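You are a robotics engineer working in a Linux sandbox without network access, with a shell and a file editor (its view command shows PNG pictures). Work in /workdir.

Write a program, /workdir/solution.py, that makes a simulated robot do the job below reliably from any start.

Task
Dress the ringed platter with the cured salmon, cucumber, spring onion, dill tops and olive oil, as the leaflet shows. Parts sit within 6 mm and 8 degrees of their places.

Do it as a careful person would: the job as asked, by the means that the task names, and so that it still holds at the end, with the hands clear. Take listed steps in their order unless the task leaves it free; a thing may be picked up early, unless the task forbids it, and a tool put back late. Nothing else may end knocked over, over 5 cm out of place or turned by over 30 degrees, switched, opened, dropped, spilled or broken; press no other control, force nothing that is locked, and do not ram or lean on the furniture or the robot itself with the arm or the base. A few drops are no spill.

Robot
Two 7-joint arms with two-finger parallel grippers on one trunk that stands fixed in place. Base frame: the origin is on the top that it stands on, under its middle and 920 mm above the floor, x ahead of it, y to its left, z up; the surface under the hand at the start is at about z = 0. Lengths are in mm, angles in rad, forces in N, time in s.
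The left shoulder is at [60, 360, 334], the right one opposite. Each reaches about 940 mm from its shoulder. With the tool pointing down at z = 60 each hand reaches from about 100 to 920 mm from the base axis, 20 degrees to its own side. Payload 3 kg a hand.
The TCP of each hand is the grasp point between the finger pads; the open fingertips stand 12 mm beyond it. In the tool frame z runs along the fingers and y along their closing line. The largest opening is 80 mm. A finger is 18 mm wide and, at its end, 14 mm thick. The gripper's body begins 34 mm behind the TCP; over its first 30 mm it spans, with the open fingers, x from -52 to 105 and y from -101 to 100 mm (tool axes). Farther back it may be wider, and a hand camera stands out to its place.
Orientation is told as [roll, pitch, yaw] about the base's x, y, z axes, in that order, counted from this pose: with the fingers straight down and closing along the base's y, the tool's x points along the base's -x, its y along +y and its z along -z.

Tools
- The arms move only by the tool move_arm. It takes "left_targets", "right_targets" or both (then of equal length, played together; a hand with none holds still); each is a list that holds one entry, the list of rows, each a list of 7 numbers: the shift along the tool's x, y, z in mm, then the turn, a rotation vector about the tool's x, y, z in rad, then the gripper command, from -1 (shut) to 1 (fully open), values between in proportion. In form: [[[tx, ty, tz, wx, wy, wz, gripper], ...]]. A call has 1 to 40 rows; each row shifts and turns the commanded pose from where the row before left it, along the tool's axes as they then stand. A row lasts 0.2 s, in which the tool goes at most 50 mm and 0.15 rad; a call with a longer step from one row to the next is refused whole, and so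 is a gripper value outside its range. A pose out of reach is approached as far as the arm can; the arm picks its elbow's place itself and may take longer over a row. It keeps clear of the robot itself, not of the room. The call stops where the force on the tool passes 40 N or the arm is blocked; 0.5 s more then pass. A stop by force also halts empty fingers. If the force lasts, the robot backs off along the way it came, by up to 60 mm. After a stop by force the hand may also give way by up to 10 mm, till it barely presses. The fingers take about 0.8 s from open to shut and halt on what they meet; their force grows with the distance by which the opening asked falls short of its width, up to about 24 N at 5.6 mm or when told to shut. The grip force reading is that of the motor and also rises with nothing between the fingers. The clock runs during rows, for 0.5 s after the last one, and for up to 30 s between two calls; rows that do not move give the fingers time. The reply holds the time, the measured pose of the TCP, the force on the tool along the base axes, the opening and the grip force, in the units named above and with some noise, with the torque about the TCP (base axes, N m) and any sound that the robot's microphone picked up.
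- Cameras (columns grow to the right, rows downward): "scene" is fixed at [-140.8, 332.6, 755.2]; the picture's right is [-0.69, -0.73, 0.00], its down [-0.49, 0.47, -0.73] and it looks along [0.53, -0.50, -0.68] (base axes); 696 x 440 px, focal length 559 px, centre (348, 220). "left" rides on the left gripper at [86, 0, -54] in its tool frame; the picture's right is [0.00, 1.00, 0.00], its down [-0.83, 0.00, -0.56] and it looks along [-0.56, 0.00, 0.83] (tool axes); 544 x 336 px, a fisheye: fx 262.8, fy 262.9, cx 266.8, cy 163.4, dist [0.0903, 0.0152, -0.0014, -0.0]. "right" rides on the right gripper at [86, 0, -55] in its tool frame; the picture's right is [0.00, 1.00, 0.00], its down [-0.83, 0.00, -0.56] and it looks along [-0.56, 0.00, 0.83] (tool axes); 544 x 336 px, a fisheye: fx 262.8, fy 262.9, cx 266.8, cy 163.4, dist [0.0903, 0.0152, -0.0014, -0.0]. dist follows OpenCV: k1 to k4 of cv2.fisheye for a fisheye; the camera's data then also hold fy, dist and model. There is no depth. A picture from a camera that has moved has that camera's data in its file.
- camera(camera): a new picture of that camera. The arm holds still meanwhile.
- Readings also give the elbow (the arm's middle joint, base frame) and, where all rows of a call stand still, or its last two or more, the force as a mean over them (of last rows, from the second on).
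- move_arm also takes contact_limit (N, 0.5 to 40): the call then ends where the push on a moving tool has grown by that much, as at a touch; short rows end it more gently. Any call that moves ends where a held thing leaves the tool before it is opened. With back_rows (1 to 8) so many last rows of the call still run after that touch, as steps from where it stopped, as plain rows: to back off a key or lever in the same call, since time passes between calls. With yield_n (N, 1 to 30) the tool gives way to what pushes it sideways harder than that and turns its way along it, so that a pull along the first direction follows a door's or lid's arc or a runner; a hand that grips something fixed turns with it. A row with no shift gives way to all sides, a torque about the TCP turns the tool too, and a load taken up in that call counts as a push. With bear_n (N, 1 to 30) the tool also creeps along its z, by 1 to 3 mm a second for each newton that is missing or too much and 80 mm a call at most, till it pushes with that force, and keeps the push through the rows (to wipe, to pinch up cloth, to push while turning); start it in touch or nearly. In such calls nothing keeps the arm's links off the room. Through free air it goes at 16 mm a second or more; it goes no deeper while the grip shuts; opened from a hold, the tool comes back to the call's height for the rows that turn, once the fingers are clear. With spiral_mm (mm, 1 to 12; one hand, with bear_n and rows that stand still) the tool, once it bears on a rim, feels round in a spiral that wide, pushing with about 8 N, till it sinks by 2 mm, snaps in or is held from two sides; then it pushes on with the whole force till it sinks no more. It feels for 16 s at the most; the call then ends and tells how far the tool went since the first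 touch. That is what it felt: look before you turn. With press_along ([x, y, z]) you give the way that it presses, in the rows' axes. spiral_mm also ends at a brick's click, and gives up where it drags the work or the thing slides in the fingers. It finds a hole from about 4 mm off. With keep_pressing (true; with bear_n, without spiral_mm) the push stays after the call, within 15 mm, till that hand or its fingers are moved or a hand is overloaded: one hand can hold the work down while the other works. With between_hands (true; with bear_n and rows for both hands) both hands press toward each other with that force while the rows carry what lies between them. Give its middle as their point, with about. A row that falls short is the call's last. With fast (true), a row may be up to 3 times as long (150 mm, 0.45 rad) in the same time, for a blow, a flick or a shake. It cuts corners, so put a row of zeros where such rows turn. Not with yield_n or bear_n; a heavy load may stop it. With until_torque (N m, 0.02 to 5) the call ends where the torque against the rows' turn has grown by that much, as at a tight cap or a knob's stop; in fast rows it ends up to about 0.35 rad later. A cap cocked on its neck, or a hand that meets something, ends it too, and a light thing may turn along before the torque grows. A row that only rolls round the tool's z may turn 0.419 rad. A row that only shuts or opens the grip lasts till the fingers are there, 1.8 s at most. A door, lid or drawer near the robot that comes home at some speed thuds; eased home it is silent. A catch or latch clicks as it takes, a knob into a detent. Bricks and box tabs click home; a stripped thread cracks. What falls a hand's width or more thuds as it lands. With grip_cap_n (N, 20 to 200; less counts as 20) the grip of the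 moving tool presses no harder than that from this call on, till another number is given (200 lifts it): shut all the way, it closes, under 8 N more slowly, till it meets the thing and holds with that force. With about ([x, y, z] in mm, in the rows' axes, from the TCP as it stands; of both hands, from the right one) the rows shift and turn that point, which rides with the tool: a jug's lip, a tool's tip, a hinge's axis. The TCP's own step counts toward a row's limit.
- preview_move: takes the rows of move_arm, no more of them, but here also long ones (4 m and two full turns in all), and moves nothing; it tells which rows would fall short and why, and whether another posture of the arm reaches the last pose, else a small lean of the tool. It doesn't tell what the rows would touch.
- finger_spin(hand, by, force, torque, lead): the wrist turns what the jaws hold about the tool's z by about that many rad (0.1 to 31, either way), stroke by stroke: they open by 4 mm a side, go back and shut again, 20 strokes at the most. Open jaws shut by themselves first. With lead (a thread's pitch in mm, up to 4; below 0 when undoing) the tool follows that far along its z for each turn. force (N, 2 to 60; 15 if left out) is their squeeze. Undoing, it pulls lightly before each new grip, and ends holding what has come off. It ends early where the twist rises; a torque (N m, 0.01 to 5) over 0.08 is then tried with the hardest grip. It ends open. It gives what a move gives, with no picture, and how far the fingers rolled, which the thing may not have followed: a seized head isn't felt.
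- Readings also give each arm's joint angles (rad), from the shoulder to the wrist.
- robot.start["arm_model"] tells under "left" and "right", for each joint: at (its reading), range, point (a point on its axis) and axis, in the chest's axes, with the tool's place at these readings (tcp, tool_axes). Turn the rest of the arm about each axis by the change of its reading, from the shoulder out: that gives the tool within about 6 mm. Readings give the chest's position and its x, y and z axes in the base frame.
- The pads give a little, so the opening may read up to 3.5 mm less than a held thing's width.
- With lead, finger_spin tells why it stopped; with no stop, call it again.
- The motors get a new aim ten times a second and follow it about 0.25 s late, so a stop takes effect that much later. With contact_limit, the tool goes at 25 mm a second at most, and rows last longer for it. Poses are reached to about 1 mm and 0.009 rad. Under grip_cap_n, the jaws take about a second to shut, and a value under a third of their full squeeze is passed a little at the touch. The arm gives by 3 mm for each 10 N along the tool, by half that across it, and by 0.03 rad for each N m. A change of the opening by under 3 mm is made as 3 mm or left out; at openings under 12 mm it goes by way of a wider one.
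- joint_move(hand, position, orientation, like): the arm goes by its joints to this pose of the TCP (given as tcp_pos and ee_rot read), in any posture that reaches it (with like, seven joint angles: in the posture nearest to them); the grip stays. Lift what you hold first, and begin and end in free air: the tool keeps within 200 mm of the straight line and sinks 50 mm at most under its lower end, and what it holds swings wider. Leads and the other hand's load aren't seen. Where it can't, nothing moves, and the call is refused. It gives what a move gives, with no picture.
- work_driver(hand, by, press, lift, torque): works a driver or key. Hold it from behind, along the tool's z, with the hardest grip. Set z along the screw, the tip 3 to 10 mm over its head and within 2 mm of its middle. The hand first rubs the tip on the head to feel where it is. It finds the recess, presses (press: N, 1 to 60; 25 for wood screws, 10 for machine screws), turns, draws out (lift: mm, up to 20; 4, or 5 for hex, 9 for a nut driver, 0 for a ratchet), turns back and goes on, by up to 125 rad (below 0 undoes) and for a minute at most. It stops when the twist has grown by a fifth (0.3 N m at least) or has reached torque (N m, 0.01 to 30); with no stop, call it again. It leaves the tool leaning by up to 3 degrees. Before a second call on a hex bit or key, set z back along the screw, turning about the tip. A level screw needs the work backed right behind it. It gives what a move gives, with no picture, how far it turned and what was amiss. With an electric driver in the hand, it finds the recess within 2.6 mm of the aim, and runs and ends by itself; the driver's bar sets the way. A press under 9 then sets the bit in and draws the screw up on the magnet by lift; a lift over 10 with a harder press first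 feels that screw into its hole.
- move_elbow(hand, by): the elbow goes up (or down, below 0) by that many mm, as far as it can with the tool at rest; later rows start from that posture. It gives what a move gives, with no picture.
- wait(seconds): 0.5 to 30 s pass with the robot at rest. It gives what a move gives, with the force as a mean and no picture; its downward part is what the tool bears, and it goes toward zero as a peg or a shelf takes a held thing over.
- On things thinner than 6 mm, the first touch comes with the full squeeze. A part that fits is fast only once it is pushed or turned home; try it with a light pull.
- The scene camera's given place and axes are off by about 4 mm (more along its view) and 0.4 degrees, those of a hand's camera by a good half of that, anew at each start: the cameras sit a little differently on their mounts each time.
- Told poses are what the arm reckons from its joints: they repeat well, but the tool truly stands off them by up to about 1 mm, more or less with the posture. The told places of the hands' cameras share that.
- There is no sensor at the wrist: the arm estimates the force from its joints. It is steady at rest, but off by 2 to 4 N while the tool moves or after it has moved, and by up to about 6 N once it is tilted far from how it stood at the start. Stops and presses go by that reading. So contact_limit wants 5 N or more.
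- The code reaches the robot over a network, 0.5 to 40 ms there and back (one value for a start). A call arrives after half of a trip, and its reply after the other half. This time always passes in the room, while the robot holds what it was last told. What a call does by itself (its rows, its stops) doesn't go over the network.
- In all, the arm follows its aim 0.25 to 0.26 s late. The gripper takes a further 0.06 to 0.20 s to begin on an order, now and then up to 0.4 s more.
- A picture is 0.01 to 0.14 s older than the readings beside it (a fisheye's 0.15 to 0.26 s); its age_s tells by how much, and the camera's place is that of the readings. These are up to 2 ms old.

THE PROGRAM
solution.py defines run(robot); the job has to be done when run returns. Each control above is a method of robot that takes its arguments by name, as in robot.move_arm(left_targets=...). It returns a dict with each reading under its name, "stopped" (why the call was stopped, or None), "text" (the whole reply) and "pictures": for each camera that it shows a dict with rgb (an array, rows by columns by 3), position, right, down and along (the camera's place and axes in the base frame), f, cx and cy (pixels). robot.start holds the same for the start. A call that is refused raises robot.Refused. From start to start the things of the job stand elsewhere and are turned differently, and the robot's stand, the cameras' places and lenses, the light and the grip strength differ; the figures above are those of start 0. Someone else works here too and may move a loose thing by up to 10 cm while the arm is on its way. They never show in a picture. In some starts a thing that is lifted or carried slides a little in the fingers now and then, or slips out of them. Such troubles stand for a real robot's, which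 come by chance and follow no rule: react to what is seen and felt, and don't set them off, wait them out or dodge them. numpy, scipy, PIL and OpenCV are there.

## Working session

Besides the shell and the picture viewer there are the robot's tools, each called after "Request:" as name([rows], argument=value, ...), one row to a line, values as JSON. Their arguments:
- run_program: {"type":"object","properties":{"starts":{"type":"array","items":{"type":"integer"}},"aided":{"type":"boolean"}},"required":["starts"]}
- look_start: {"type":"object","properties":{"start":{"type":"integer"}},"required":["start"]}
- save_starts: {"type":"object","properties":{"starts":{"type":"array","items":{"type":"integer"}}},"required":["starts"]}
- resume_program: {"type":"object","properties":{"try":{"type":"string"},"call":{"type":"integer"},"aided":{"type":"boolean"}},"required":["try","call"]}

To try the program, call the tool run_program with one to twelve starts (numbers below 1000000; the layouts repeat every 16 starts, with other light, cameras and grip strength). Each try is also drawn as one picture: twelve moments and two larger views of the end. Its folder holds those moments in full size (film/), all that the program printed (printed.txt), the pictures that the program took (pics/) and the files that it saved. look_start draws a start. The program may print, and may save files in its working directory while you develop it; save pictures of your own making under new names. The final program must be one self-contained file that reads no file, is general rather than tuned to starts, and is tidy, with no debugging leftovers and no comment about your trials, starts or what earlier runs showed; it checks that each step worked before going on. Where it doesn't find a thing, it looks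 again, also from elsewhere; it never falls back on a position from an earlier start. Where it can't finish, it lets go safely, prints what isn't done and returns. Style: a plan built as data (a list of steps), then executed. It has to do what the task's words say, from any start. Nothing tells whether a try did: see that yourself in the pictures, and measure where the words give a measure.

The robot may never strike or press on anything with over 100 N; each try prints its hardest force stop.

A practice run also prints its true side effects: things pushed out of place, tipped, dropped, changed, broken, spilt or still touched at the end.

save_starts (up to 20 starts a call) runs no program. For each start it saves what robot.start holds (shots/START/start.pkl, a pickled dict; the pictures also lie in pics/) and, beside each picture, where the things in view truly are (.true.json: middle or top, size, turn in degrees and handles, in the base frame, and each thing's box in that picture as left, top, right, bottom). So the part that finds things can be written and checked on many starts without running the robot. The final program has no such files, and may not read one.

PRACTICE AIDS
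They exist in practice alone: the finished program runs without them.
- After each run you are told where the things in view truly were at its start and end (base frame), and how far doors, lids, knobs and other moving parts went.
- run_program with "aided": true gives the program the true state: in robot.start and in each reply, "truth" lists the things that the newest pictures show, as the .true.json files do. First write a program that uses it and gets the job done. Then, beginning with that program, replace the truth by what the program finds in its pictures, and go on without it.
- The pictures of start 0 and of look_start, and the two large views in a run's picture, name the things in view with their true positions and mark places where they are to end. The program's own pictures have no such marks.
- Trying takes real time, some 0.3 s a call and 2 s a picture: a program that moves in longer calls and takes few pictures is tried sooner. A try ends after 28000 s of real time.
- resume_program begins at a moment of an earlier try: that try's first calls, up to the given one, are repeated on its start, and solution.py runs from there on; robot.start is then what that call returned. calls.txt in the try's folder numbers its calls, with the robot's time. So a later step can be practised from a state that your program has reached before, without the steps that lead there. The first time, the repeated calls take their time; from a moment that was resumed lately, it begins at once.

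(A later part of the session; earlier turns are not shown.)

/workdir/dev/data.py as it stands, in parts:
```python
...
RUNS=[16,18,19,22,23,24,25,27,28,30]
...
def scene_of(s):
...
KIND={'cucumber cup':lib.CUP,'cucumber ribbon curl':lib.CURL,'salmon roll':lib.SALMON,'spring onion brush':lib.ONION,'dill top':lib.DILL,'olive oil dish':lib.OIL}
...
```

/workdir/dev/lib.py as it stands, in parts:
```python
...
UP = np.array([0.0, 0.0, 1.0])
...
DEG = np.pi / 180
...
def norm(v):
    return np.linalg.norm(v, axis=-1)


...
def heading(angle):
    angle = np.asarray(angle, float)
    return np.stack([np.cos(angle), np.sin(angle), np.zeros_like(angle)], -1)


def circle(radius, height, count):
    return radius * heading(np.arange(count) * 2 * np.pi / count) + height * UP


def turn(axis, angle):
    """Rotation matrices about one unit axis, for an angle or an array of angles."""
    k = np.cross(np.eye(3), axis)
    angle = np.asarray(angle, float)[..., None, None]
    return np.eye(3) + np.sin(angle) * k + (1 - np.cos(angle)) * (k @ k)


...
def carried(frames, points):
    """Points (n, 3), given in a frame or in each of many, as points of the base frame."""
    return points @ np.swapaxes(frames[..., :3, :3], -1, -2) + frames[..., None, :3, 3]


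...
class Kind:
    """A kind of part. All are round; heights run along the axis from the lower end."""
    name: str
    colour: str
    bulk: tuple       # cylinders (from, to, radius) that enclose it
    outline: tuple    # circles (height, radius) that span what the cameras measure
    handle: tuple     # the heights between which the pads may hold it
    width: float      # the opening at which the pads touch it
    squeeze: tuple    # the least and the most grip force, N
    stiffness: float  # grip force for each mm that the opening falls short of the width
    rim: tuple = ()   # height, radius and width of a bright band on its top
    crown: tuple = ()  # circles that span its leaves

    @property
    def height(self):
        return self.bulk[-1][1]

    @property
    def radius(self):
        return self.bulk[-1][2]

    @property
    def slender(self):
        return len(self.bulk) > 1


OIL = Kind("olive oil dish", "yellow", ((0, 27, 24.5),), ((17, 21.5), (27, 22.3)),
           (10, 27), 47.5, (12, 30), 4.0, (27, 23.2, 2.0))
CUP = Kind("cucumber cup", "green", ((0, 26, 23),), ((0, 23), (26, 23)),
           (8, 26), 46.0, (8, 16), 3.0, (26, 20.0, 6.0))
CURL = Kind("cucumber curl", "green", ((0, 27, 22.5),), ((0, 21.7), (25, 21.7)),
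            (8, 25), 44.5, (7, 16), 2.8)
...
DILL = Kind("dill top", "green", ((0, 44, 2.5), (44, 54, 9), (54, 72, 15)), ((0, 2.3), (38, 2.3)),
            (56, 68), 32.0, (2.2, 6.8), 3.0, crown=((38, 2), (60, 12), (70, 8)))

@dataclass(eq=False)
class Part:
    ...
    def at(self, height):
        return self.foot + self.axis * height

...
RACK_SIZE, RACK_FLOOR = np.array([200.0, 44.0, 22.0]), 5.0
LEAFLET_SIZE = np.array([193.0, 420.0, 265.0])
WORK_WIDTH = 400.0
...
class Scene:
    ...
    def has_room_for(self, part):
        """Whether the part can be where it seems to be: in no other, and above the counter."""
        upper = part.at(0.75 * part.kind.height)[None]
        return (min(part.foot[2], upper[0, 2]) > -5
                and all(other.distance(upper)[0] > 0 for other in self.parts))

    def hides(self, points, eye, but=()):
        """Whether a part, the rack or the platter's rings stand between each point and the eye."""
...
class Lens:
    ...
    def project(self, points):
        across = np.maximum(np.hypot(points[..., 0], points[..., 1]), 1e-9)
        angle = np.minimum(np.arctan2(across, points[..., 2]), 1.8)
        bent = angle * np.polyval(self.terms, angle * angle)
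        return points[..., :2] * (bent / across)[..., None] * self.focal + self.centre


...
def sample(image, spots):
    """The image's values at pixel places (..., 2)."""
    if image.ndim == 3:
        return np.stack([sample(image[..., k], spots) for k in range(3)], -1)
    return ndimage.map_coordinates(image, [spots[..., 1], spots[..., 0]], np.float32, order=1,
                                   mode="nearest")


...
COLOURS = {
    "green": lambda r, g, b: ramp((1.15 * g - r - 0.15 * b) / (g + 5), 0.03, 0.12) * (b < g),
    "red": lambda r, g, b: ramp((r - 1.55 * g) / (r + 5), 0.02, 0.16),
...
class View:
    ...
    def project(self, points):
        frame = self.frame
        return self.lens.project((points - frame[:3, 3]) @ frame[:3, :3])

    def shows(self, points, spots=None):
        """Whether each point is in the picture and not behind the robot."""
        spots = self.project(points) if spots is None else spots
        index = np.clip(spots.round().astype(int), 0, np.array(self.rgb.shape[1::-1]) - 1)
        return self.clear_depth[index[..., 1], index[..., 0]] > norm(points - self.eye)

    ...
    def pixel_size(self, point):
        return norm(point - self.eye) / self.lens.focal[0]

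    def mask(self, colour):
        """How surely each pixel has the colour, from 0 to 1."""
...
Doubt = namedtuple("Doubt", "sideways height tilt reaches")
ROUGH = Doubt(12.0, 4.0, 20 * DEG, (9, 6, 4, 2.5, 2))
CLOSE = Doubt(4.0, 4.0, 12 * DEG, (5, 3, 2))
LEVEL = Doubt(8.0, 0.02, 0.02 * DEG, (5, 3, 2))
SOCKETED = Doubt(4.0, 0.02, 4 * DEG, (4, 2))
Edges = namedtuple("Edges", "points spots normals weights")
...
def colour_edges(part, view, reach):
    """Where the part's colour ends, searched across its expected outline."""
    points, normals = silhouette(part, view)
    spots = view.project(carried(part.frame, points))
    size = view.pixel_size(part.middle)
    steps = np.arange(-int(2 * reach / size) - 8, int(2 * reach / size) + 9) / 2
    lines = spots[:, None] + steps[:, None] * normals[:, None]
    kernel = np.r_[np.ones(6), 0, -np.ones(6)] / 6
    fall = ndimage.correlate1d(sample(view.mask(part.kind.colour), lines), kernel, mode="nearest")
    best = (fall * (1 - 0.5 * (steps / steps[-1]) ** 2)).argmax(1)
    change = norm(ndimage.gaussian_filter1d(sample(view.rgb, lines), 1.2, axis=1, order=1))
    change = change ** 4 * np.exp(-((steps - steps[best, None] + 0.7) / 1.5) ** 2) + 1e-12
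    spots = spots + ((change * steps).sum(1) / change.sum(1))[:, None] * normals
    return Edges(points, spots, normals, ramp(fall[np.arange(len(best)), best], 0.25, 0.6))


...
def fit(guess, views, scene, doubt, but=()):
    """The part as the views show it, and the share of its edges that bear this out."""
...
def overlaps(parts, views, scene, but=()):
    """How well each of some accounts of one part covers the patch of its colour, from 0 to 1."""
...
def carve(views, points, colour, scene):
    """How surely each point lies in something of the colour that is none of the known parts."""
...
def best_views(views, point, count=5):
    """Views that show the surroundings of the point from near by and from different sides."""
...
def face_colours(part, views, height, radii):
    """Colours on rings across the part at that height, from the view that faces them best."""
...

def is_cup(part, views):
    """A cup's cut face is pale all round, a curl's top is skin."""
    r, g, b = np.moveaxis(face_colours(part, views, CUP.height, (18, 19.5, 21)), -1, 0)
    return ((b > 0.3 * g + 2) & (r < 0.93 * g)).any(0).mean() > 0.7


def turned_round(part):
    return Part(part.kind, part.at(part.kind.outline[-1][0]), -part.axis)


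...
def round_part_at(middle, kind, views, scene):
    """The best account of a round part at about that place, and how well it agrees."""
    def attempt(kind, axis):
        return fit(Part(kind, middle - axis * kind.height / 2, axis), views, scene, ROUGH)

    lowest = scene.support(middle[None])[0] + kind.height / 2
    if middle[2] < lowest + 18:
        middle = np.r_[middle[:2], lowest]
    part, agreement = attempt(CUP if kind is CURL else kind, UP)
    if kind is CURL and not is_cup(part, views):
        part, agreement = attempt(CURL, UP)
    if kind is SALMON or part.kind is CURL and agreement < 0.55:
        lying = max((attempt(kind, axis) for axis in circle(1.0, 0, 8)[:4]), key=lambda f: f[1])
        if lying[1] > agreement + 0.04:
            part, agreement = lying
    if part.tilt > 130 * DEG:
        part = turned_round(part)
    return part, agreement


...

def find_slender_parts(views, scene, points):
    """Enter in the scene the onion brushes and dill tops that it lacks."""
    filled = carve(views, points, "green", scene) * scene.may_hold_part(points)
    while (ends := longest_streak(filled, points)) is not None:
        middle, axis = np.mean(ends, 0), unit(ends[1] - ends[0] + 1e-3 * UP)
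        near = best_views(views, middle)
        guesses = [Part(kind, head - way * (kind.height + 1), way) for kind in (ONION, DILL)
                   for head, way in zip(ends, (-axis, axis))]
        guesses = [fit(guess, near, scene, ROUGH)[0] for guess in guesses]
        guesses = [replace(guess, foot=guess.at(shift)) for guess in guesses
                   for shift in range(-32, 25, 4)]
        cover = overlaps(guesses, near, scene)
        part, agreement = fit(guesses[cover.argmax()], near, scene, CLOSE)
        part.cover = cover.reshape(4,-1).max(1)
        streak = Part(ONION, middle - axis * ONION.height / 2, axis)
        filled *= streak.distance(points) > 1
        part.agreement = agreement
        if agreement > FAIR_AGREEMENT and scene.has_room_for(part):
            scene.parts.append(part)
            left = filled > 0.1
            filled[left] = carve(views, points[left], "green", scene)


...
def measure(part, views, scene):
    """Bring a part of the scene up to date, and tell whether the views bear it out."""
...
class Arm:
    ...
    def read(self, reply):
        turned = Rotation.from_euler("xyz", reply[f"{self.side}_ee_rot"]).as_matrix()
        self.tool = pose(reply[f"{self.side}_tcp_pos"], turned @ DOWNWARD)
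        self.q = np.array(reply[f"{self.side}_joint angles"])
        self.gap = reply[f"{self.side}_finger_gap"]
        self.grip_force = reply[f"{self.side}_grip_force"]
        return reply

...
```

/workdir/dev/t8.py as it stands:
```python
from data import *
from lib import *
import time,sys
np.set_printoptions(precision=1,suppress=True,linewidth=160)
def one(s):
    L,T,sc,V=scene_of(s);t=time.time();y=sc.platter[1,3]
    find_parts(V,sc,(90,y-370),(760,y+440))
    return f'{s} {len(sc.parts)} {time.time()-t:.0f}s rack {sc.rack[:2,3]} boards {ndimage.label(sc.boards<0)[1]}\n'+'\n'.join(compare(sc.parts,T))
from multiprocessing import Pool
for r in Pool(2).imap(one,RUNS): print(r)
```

View /workdir/v/a.png

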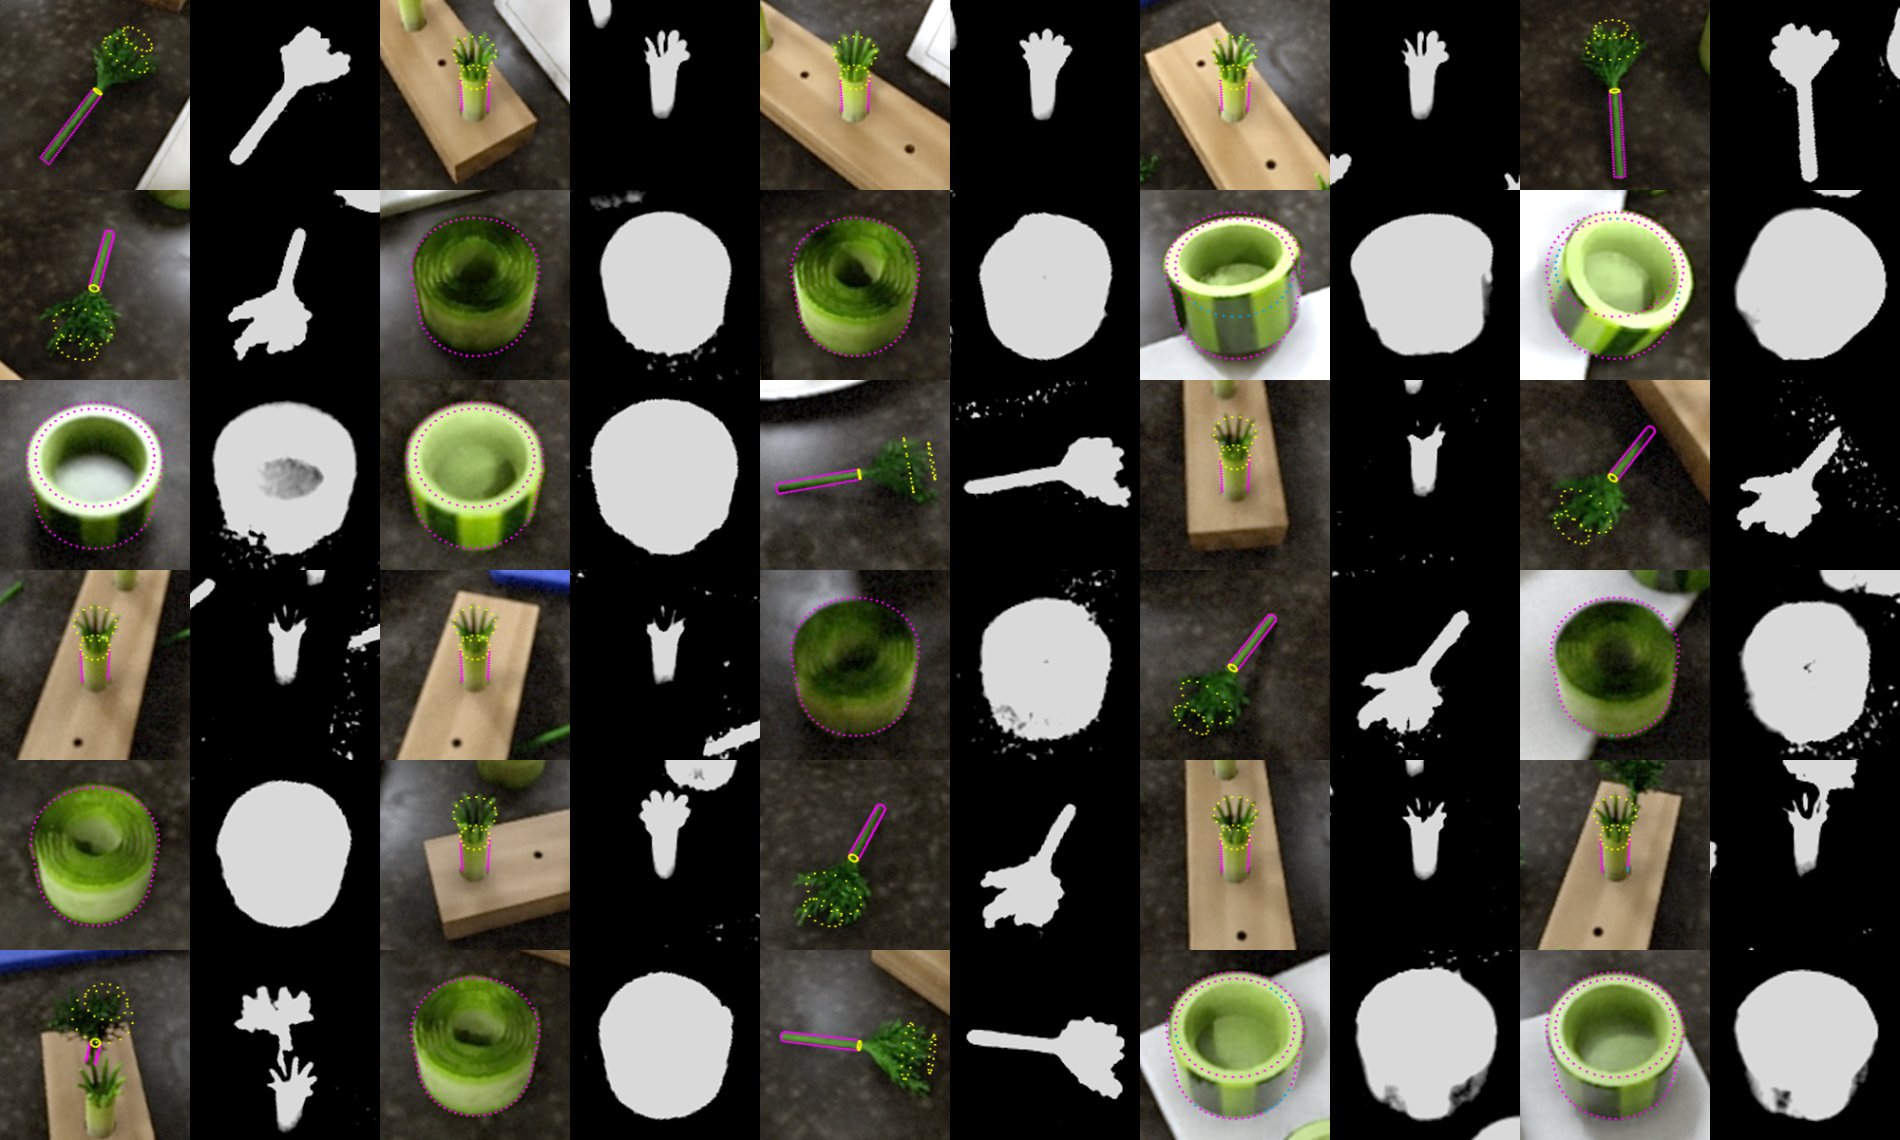

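```bash
cd /workdir/dev && cat > t10.py <<'E'
from data import *
from lib import *
import lib
np.set_printoptions(precision=2,suppress=True,linewidth=170)
def one(s):
    L,T,sc,V=scene_of(s);out=[];F=[]
    for t in T:
        C=[e['v'] for e in L if e['tag'] is t]
        if not C or t['tilt'] not in (0,78): continue
        now=[x for x in [e for e in L if e['tag'] is t][-1]['truth'] if norm(np.array(x['centre'])-t['centre'])<2]
        if not now: continue
        k=KIND[t['name']]
        a=heading((t['yaw']-69)*DEG)*.978+UP*.208 if t['tilt']==78 else UP
        p=Part(k,np.array(t['centre'])-a*k.height/2,a)
        if k is not DILL: p.foot[2]=t['foot_top_z'][0]
        q,ag=fit(p,C,sc,ROUGH if k is DILL else LEVEL)
        f,ag2=fit(p,C,sc,CLOSE)
        res=[]
        for v in C:
            e=colour_edges(q,v,3);w=carried(q.frame,e.points);ok=(e.weights>.5)&~sc.hides(w,v.eye)&v.shows(w)
            res.append(np.c_[e.points[:,2],((e.spots-v.project(w))*e.normals).sum(1)*v.pixel_size(q.middle)][ok])
        out.append((k.name,turn(UP,-t['yaw']*DEG)@(q.middle-p.middle),ag,f.middle-p.middle,f.tilt/DEG-t['tilt'],np.vstack(res)))
        if k in (CUP,CURL):
            for VV in (C,best_views(V,p.middle)):
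                c,ac=fit(Part(CUP,p.foot+[2,1,0],UP),VV,sc,ROUGH);u,au=fit(Part(CURL,p.foot+[2,1,0],UP),VV,sc,ROUGH)
                x=[]
                for v in VV:
                    pts=carried(u.frame,circle(np.array([15,17,19,21])[:,None,None],25,36));sp=v.project(pts)
                    r,g,b=np.moveaxis(sample(v.rgb,sp)*100/v.lens.white,-1,0)
                    m=sample(cv2.erode(v.mask('green'),np.ones((3,3))),sp)*v.shows(pts)
                    x.append(np.median((b/(g+5)*(m>.5)).max(0)))
                F.append((k.name,np.median(x),ac-au,is_cup(c,VV)))
    return out,F
from multiprocessing import Pool
R=Pool(2).map(one,RUNS);O=sum([r[0] for r in R],[]);F=sum([r[1] for r in R],[])
for n in sorted({o[0] for o in O}):
    o=[x for x in O if x[0]==n];e=np.array([x[1] for x in o]);f=np.array([x[3] for x in o]);r=np.vstack([x[5] for x in o]);top=r[:,0].max()
    print(n,len(o),'level: bias(own frame)',e.mean(0),'sd',e.std(0),'agree',np.percentile([x[2] for x in o],[0,50]),'\n   free: mean',f.mean(0),'sd',f.std(0),'tilt',np.percentile([x[4] for x in o],[50,90,100]),'edge out: bottom %.2f side %.2f top %.2f'%tuple(np.median(r[m,1]) if m.any() else 0 for m in (r[:,0]<.1,(r[:,0]>.1)&(r[:,0]<top-.1),r[:,0]>top-.1)))
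for n in (CUP.name,CURL.name):
    f=np.array([x[1:] for x in F if x[0]==n]);print(n,np.percentile(f[:,0],[0,5,50,95,100]),np.percentile(f[:,1],[0,5,50,95,100]),f[:,2].mean())
E
OMP_NUM_THREADS=1 python3 t10.py
```

```text
cucumber cup 26 level: bias(own frame) [ 0.02 -0.12 -0.  ] sd [0.42 0.46 0.  ] agree [0.65 0.81] 
   free: mean [ 0.19  0.1  -0.57] sd [0.41 0.39 0.45] tilt [0.49 0.82 1.49] edge out: bottom -0.12 side -0.34 top -0.30
cucumber curl 25 level: bias(own frame) [-0.07 -0.35  0.  ] sd [0.48 0.5  0.  ] agree [0.67 0.87] 
   free: mean [ 0.13 -0.23 -0.12] sd [0.55 0.47 0.86] tilt [1.56 4.44 5.1 ] edge out: bottom -0.14 side -0.19 top -0.19
dill top 28 level: bias(own frame) [1.32 0.21 2.33] sd [1.05 0.88 1.57] agree [0.78 0.91] 
   free: mean [0.07 0.23 2.44] sd [1.28 1.2  1.37] tilt [0.52 3.16 4.2 ] edge out: bottom -0.17 side -0.36 top -0.39
olive oil dish 1 level: bias(own frame) [ 0.67  0.48 -0.  ] sd [0. 0. 0.] agree [0.55 0.55] 
   free: mean [-1.1  -0.62 -1.95] sd [0. 0. 0.] tilt [5.14 5.14 5.14] edge out: bottom 0.00 side -2.12 top -0.63
salmon roll 24 level: bias(own frame) [-0.48  0.65 -0.  ] sd [0.56 0.62 0.  ] agree [0.7  0.84] 
   free: mean [ 0.11 -0.15 -0.99] sd [0.86 0.67 0.58] tilt [1.32 2.25 3.12] edge out: bottom 0.31 side 0.01 top -0.37
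spring onion brush 30 level: bias(own frame) [-0.05 -0.24  0.  ] sd [0.97 0.62 0.  ] agree [0.44 0.58] 
   free: mean [-0.19  0.08  0.03] sd [0.58 0.9  0.02] tilt [2.15 3.31 5.51] edge out: bottom 0.00 side -0.89 top -2.24
cucumber cup [0.5  0.51 0.6  0.67 0.67] [-0.1   0.    0.17  0.3   0.33] 1.0
cucumber curl [0.11 0.12 0.15 0.22 0.31] [-0.5  -0.48 -0.43 -0.34 -0.27] 0.04
```

```bash
cd /workdir/dev && python3 - <<'E'
s=open('src/30_scene.py').read()
a=s.index('OIL = Kind(');b=s.index('@dataclass(eq=False)')
s=s[:a]+'''OIL = Kind("olive oil dish", "yellow", ((0, 27, 24.5),), ((17, 21.0), (27, 21.8)),
           (10, 27), 48.0, 14.0, 3.0, rim=(27, 23.2, 2.0))
CUP = Kind("cucumber cup", "green", ((0, 26, 23),), ((0, 22.8), (25.7, 22.8)),
           (8, 26), 46.0, 6.0, 3.5, rim=(25.7, 20.0, 6.0))
CURL = Kind("cucumber curl", "green", ((0, 27, 22.5),), ((0, 21.5), (25, 21.5)),
            (8, 25), 44.5, 6.0, 3.5)
SALMON = Kind("salmon roll", "red", ((0, 30, 14),), ((0, 13.2), (27, 13.4)),
              (3, 28), 27.5, 5.5, 1.8)
ONION = Kind("spring onion brush", "green", ((0, 48, 6.5), (48, 64, 9)), ((0, 5.6), (41, 5.4)),
             (38, 58), 12.8, 8.0, 3.0, crown=((41, 5.4), (60, 8)))
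DILL = Kind("dill top", "green", ((0, 40, 2.5), (40, 52, 9), (52, 72, 15)), ((0, 2.0), (38, 2.0)),
            (52, 66), 33.5, 4.5, 4.0, crown=((38, 2), (58, 13), (67, 10)))


'''+s[b:]
s=s.replace("    squeeze: tuple    # the least and the most grip force, N","    squeeze: float    # the grip force that holds it unharmed, N")
open('src/30_scene.py','w').write(s)

s=open('src/40_view.py').read()
s=s.replace("(1.15 * g - r - 0.15 * b) / (g + 5), 0.03, 0.12)","(1.15 * g - r - 0.15 * b - 0.6) / (g + 4), 0.02, 0.1)")
open('src/40_view.py','w').write(s)

s=open('src/52_fit.py').read()
s=s.replace("steps[best, None] + 0.7) / 1.5)","steps[best, None] + 0.3) / 1.7)")
s=s.replace("SOCKETED = Doubt(4.0, 0.02, 4 * DEG, (4, 2))","SOCKETED = Doubt(4.0, 0.02, 1 * DEG, (4, 2))")
open('src/52_fit.py','w').write(s)

s=open('src/54_detect.py').read()
a=s.index('def is_cup');b=s.index('def turned_round')
s=s[:a]+'''def paleness(part, views):
    """How pale the green on top of the part is: a cup's cut face is, a curl's skin is not."""
    r, g, b = np.moveaxis(face_colours(part, views, 25, (15, 17, 19, 21)), -1, 0)
    return np.median((b / (g + 5) * (b < 0.9 * g)).max(0))


'''+s[b:]
s=s.replace('''    part, agreement = attempt(CUP if kind is CURL else kind, UP)
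    if kind is CURL and not is_cup(part, views):
        part, agreement = attempt(CURL, UP)
''','''    part, agreement = attempt(kind, UP)
    if kind is CURL:
        cup, as_cup = attempt(CUP, UP)
        if paleness(part, views) + as_cup - agreement > 0.22:
            part, agreement = cup, as_cup
''')
s=s.replace('''def find_slender_parts''','''def find_parts_in_rack(views, scene, points):
    """Enter in the scene the parts in the holes of the rack that it lacks."""
    for foot in carried(scene.rack, np.array([(x, 0, RACK_FLOOR) for x in RACK_HOLES])):
        stalk = foot + circle(1.5, 0, 4) + UP * np.arange(26, 56, 3)[:, None, None]
        if (norm(points[..., 0, :] - foot).min() < 10 and scene.has_room_for(Part(ONION, foot, UP))
                and carve(views, stalk, "green", scene).mean() > 0.5):
            near = best_views(views, foot + 40 * UP)
            guesses = [fit(Part(kind, foot, UP), near, scene, SOCKETED)[0] for kind in (ONION, DILL)]
            cover = overlaps(guesses, near, scene)
            if cover.max() > 0.25:
                scene.parts.append(guesses[cover.argmax()])
                guesses[cover.argmax()].cover = cover


def find_slender_parts''')
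s=s.replace('''    find_slender_parts(views, scene, points)
    for part in scene.parts[known:]:
        measure(part, views, scene)
''','''    if scene.rack is not None:
        find_parts_in_rack(views, scene, points)
    find_slender_parts(views, scene, points)
    for part in scene.parts[known:]:
        measure(part, views, scene)
    for part in scene.parts[known:][::-1]:
        if not scene.has_room_for(part):
            scene.parts.remove(part)


def is_gone(part, views, scene):
    """Whether a view has a free sight of where the part was, and does not show it there."""
    if part.kind.slender:
        core = np.array([part.at(h) for h in np.linspace(4, 0.85 * part.kind.height, 16)])
    else:
        height = part.kind.outline[0][0] + 3 if part.kind is OIL else 0.75 * part.kind.height
        core = carried(part.frame, circle(0.55 * part.kind.radius, height, 16))
    shares = []
    for view in views:
        free = view.shows(core) & ~scene.hides(core, view.eye, [part])
        if free.sum() > 5:
            mask = cv2.dilate(view.mask(part.kind.colour), np.ones((5, 5)))
            shares.append(sample(mask, view.project(core[free])).mean())
    return bool(shares) and np.mean(shares) < 0.6
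''')
open('src/54_detect.py','w').write(s)
s=open('src/30_scene.py').read()
s=s.replace("LEAFLET_SIZE = ","RACK_HOLES = np.arange(-80, 81, 32)\nLEAFLET_SIZE = ")
s=s.replace("> 0 for other in self.parts))","> 0 for other in self.parts if other is not part))")
open('src/30_scene.py','w').write(s)
E
./mk.sh lib.py src/*.py; OMP_NUM_THREADS=1 python3 t8.py
```

```text
16 16 17s rack [495.  -9.] boards 4
  salmon roll [186.0, -335.0, 14.0] err [-0.7  0.8  0.4] tilt 84/90 a0.78 0
18 15 18s rack [477. 159.] boards 2
  WRONG cucumber curl [380.0, 193.0, 13.0] err [ 0.3 -0.3 10.7] tilt 35/0 a0.43 0
  cucumber curl [273.0, 145.0, 22.0] err [-0.5 -0.1 -0.5] tilt 4/0 a0.75 0
  salmon roll [413.0, -228.0, 14.0] err [1.1 1.9 1.5] tilt 81/90 a0.68 0
  salmon roll [495.0, -94.0, 15.0] err [-3.4  1.1 15.8] tilt 18/0 a0.44 0
  spring onion brush [481.0, 79.0, 37.0] err [ 0.5  3.2 -0. ] tilt 2/0 a0.85 [51. 46.]
  spring onion brush [479.0, 143.0, 37.0] err [ 0.5  2.3 -0. ] tilt 2/0 a0.72 [60. 52.]
  spring onion brush [477.0, 207.0, 37.0] err [-0.7  1.5 -0.1] tilt 4/0 a0.69 [53. 46.]
  dill top [621.0, 189.0, 6.0] err [-1.9  0.4  5.7] tilt 76/78 a0.76 [52. 45. 66. 39.]
19 16 18s rack [495.  90.] boards 2
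  cucumber cup [212.0, 31.0, 21.0] err [-1.2 -0.8  1.4] tilt 1/0 a0.80 0
  cucumber curl [313.0, 158.0, 19.0] err [-0.  -0.   2.4] tilt 17/18 a0.76 0
  spring onion brush [495.0, 74.0, 37.0] err [-2.   0.4 -0.3] tilt 8/0 a0.57 [54. 52.]
22 16 16s rack [510. -96.] boards 4
  salmon roll [304.0, -565.0, 23.0] err [-1.5 -1.4  0. ] tilt 0/0 a0.81 0
23 16 19s rack [504.  93.] boards 3
  dill top [506.0, 168.0, 41.0] err [ 3.4  1.8 -0.2] tilt 5/3 a0.48 [31. 50.]
24 16 18s rack [498.  63.] boards 3
  salmon roll [191.0, -461.0, 19.0] err [2.5 0.5 1.2] tilt 15/21 a0.84 0
  spring onion brush [500.0, 48.0, 37.0] err [-0.8 -0.5 -0.5] tilt 10/0 a0.63 [56. 54.]
25 15 17s rack [495.  -9.] boards 3
  salmon roll [277.0, -538.0, 14.0] err [-1.8  1.7 -2.9] tilt 79/90 a0.74 0
  MISSED olive oil dish [194.0, -524.0, 18.0] t12
27 15 29s rack [495.  -9.] boards 3
  salmon roll [350.0, -542.0, 14.0] err [-1.1  1.1 -2.8] tilt 85/90 a0.78 0
  spring onion brush [495.0, -26.0, 37.0] err [ 0.9  0.3 -0.1] tilt 5/0 a0.68 [49. 46.]
  spring onion brush [495.0, 38.0, 37.0] err [ 0.3  0.3 -0.2] tilt 6/0 a0.70 [50. 43.]
  MISSED cucumber ribbon curl [273.0, -69.0, 22.0] t0
  MISSED cucumber ribbon curl [252.0, -47.0, 22.0] t0
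28 16 17s rack [459. 126.] boards 2
  spring onion brush [458.0, 111.0, 37.0] err [ 1.   0.7 -0. ] tilt 2/0 a0.59 [50. 42.]
  WRONG dill top [462.0, 175.0, 37.0] err [-0.4 -2.5  3.6] tilt 9/0 a0.59 [39. 39.]
30 16 17s rack [495.  39.] boards 3
  spring onion brush [495.0, 88.0, 37.0] err [-1.1  0.1 -0.1] tilt 5/0 a0.76 [51. 46.]
```

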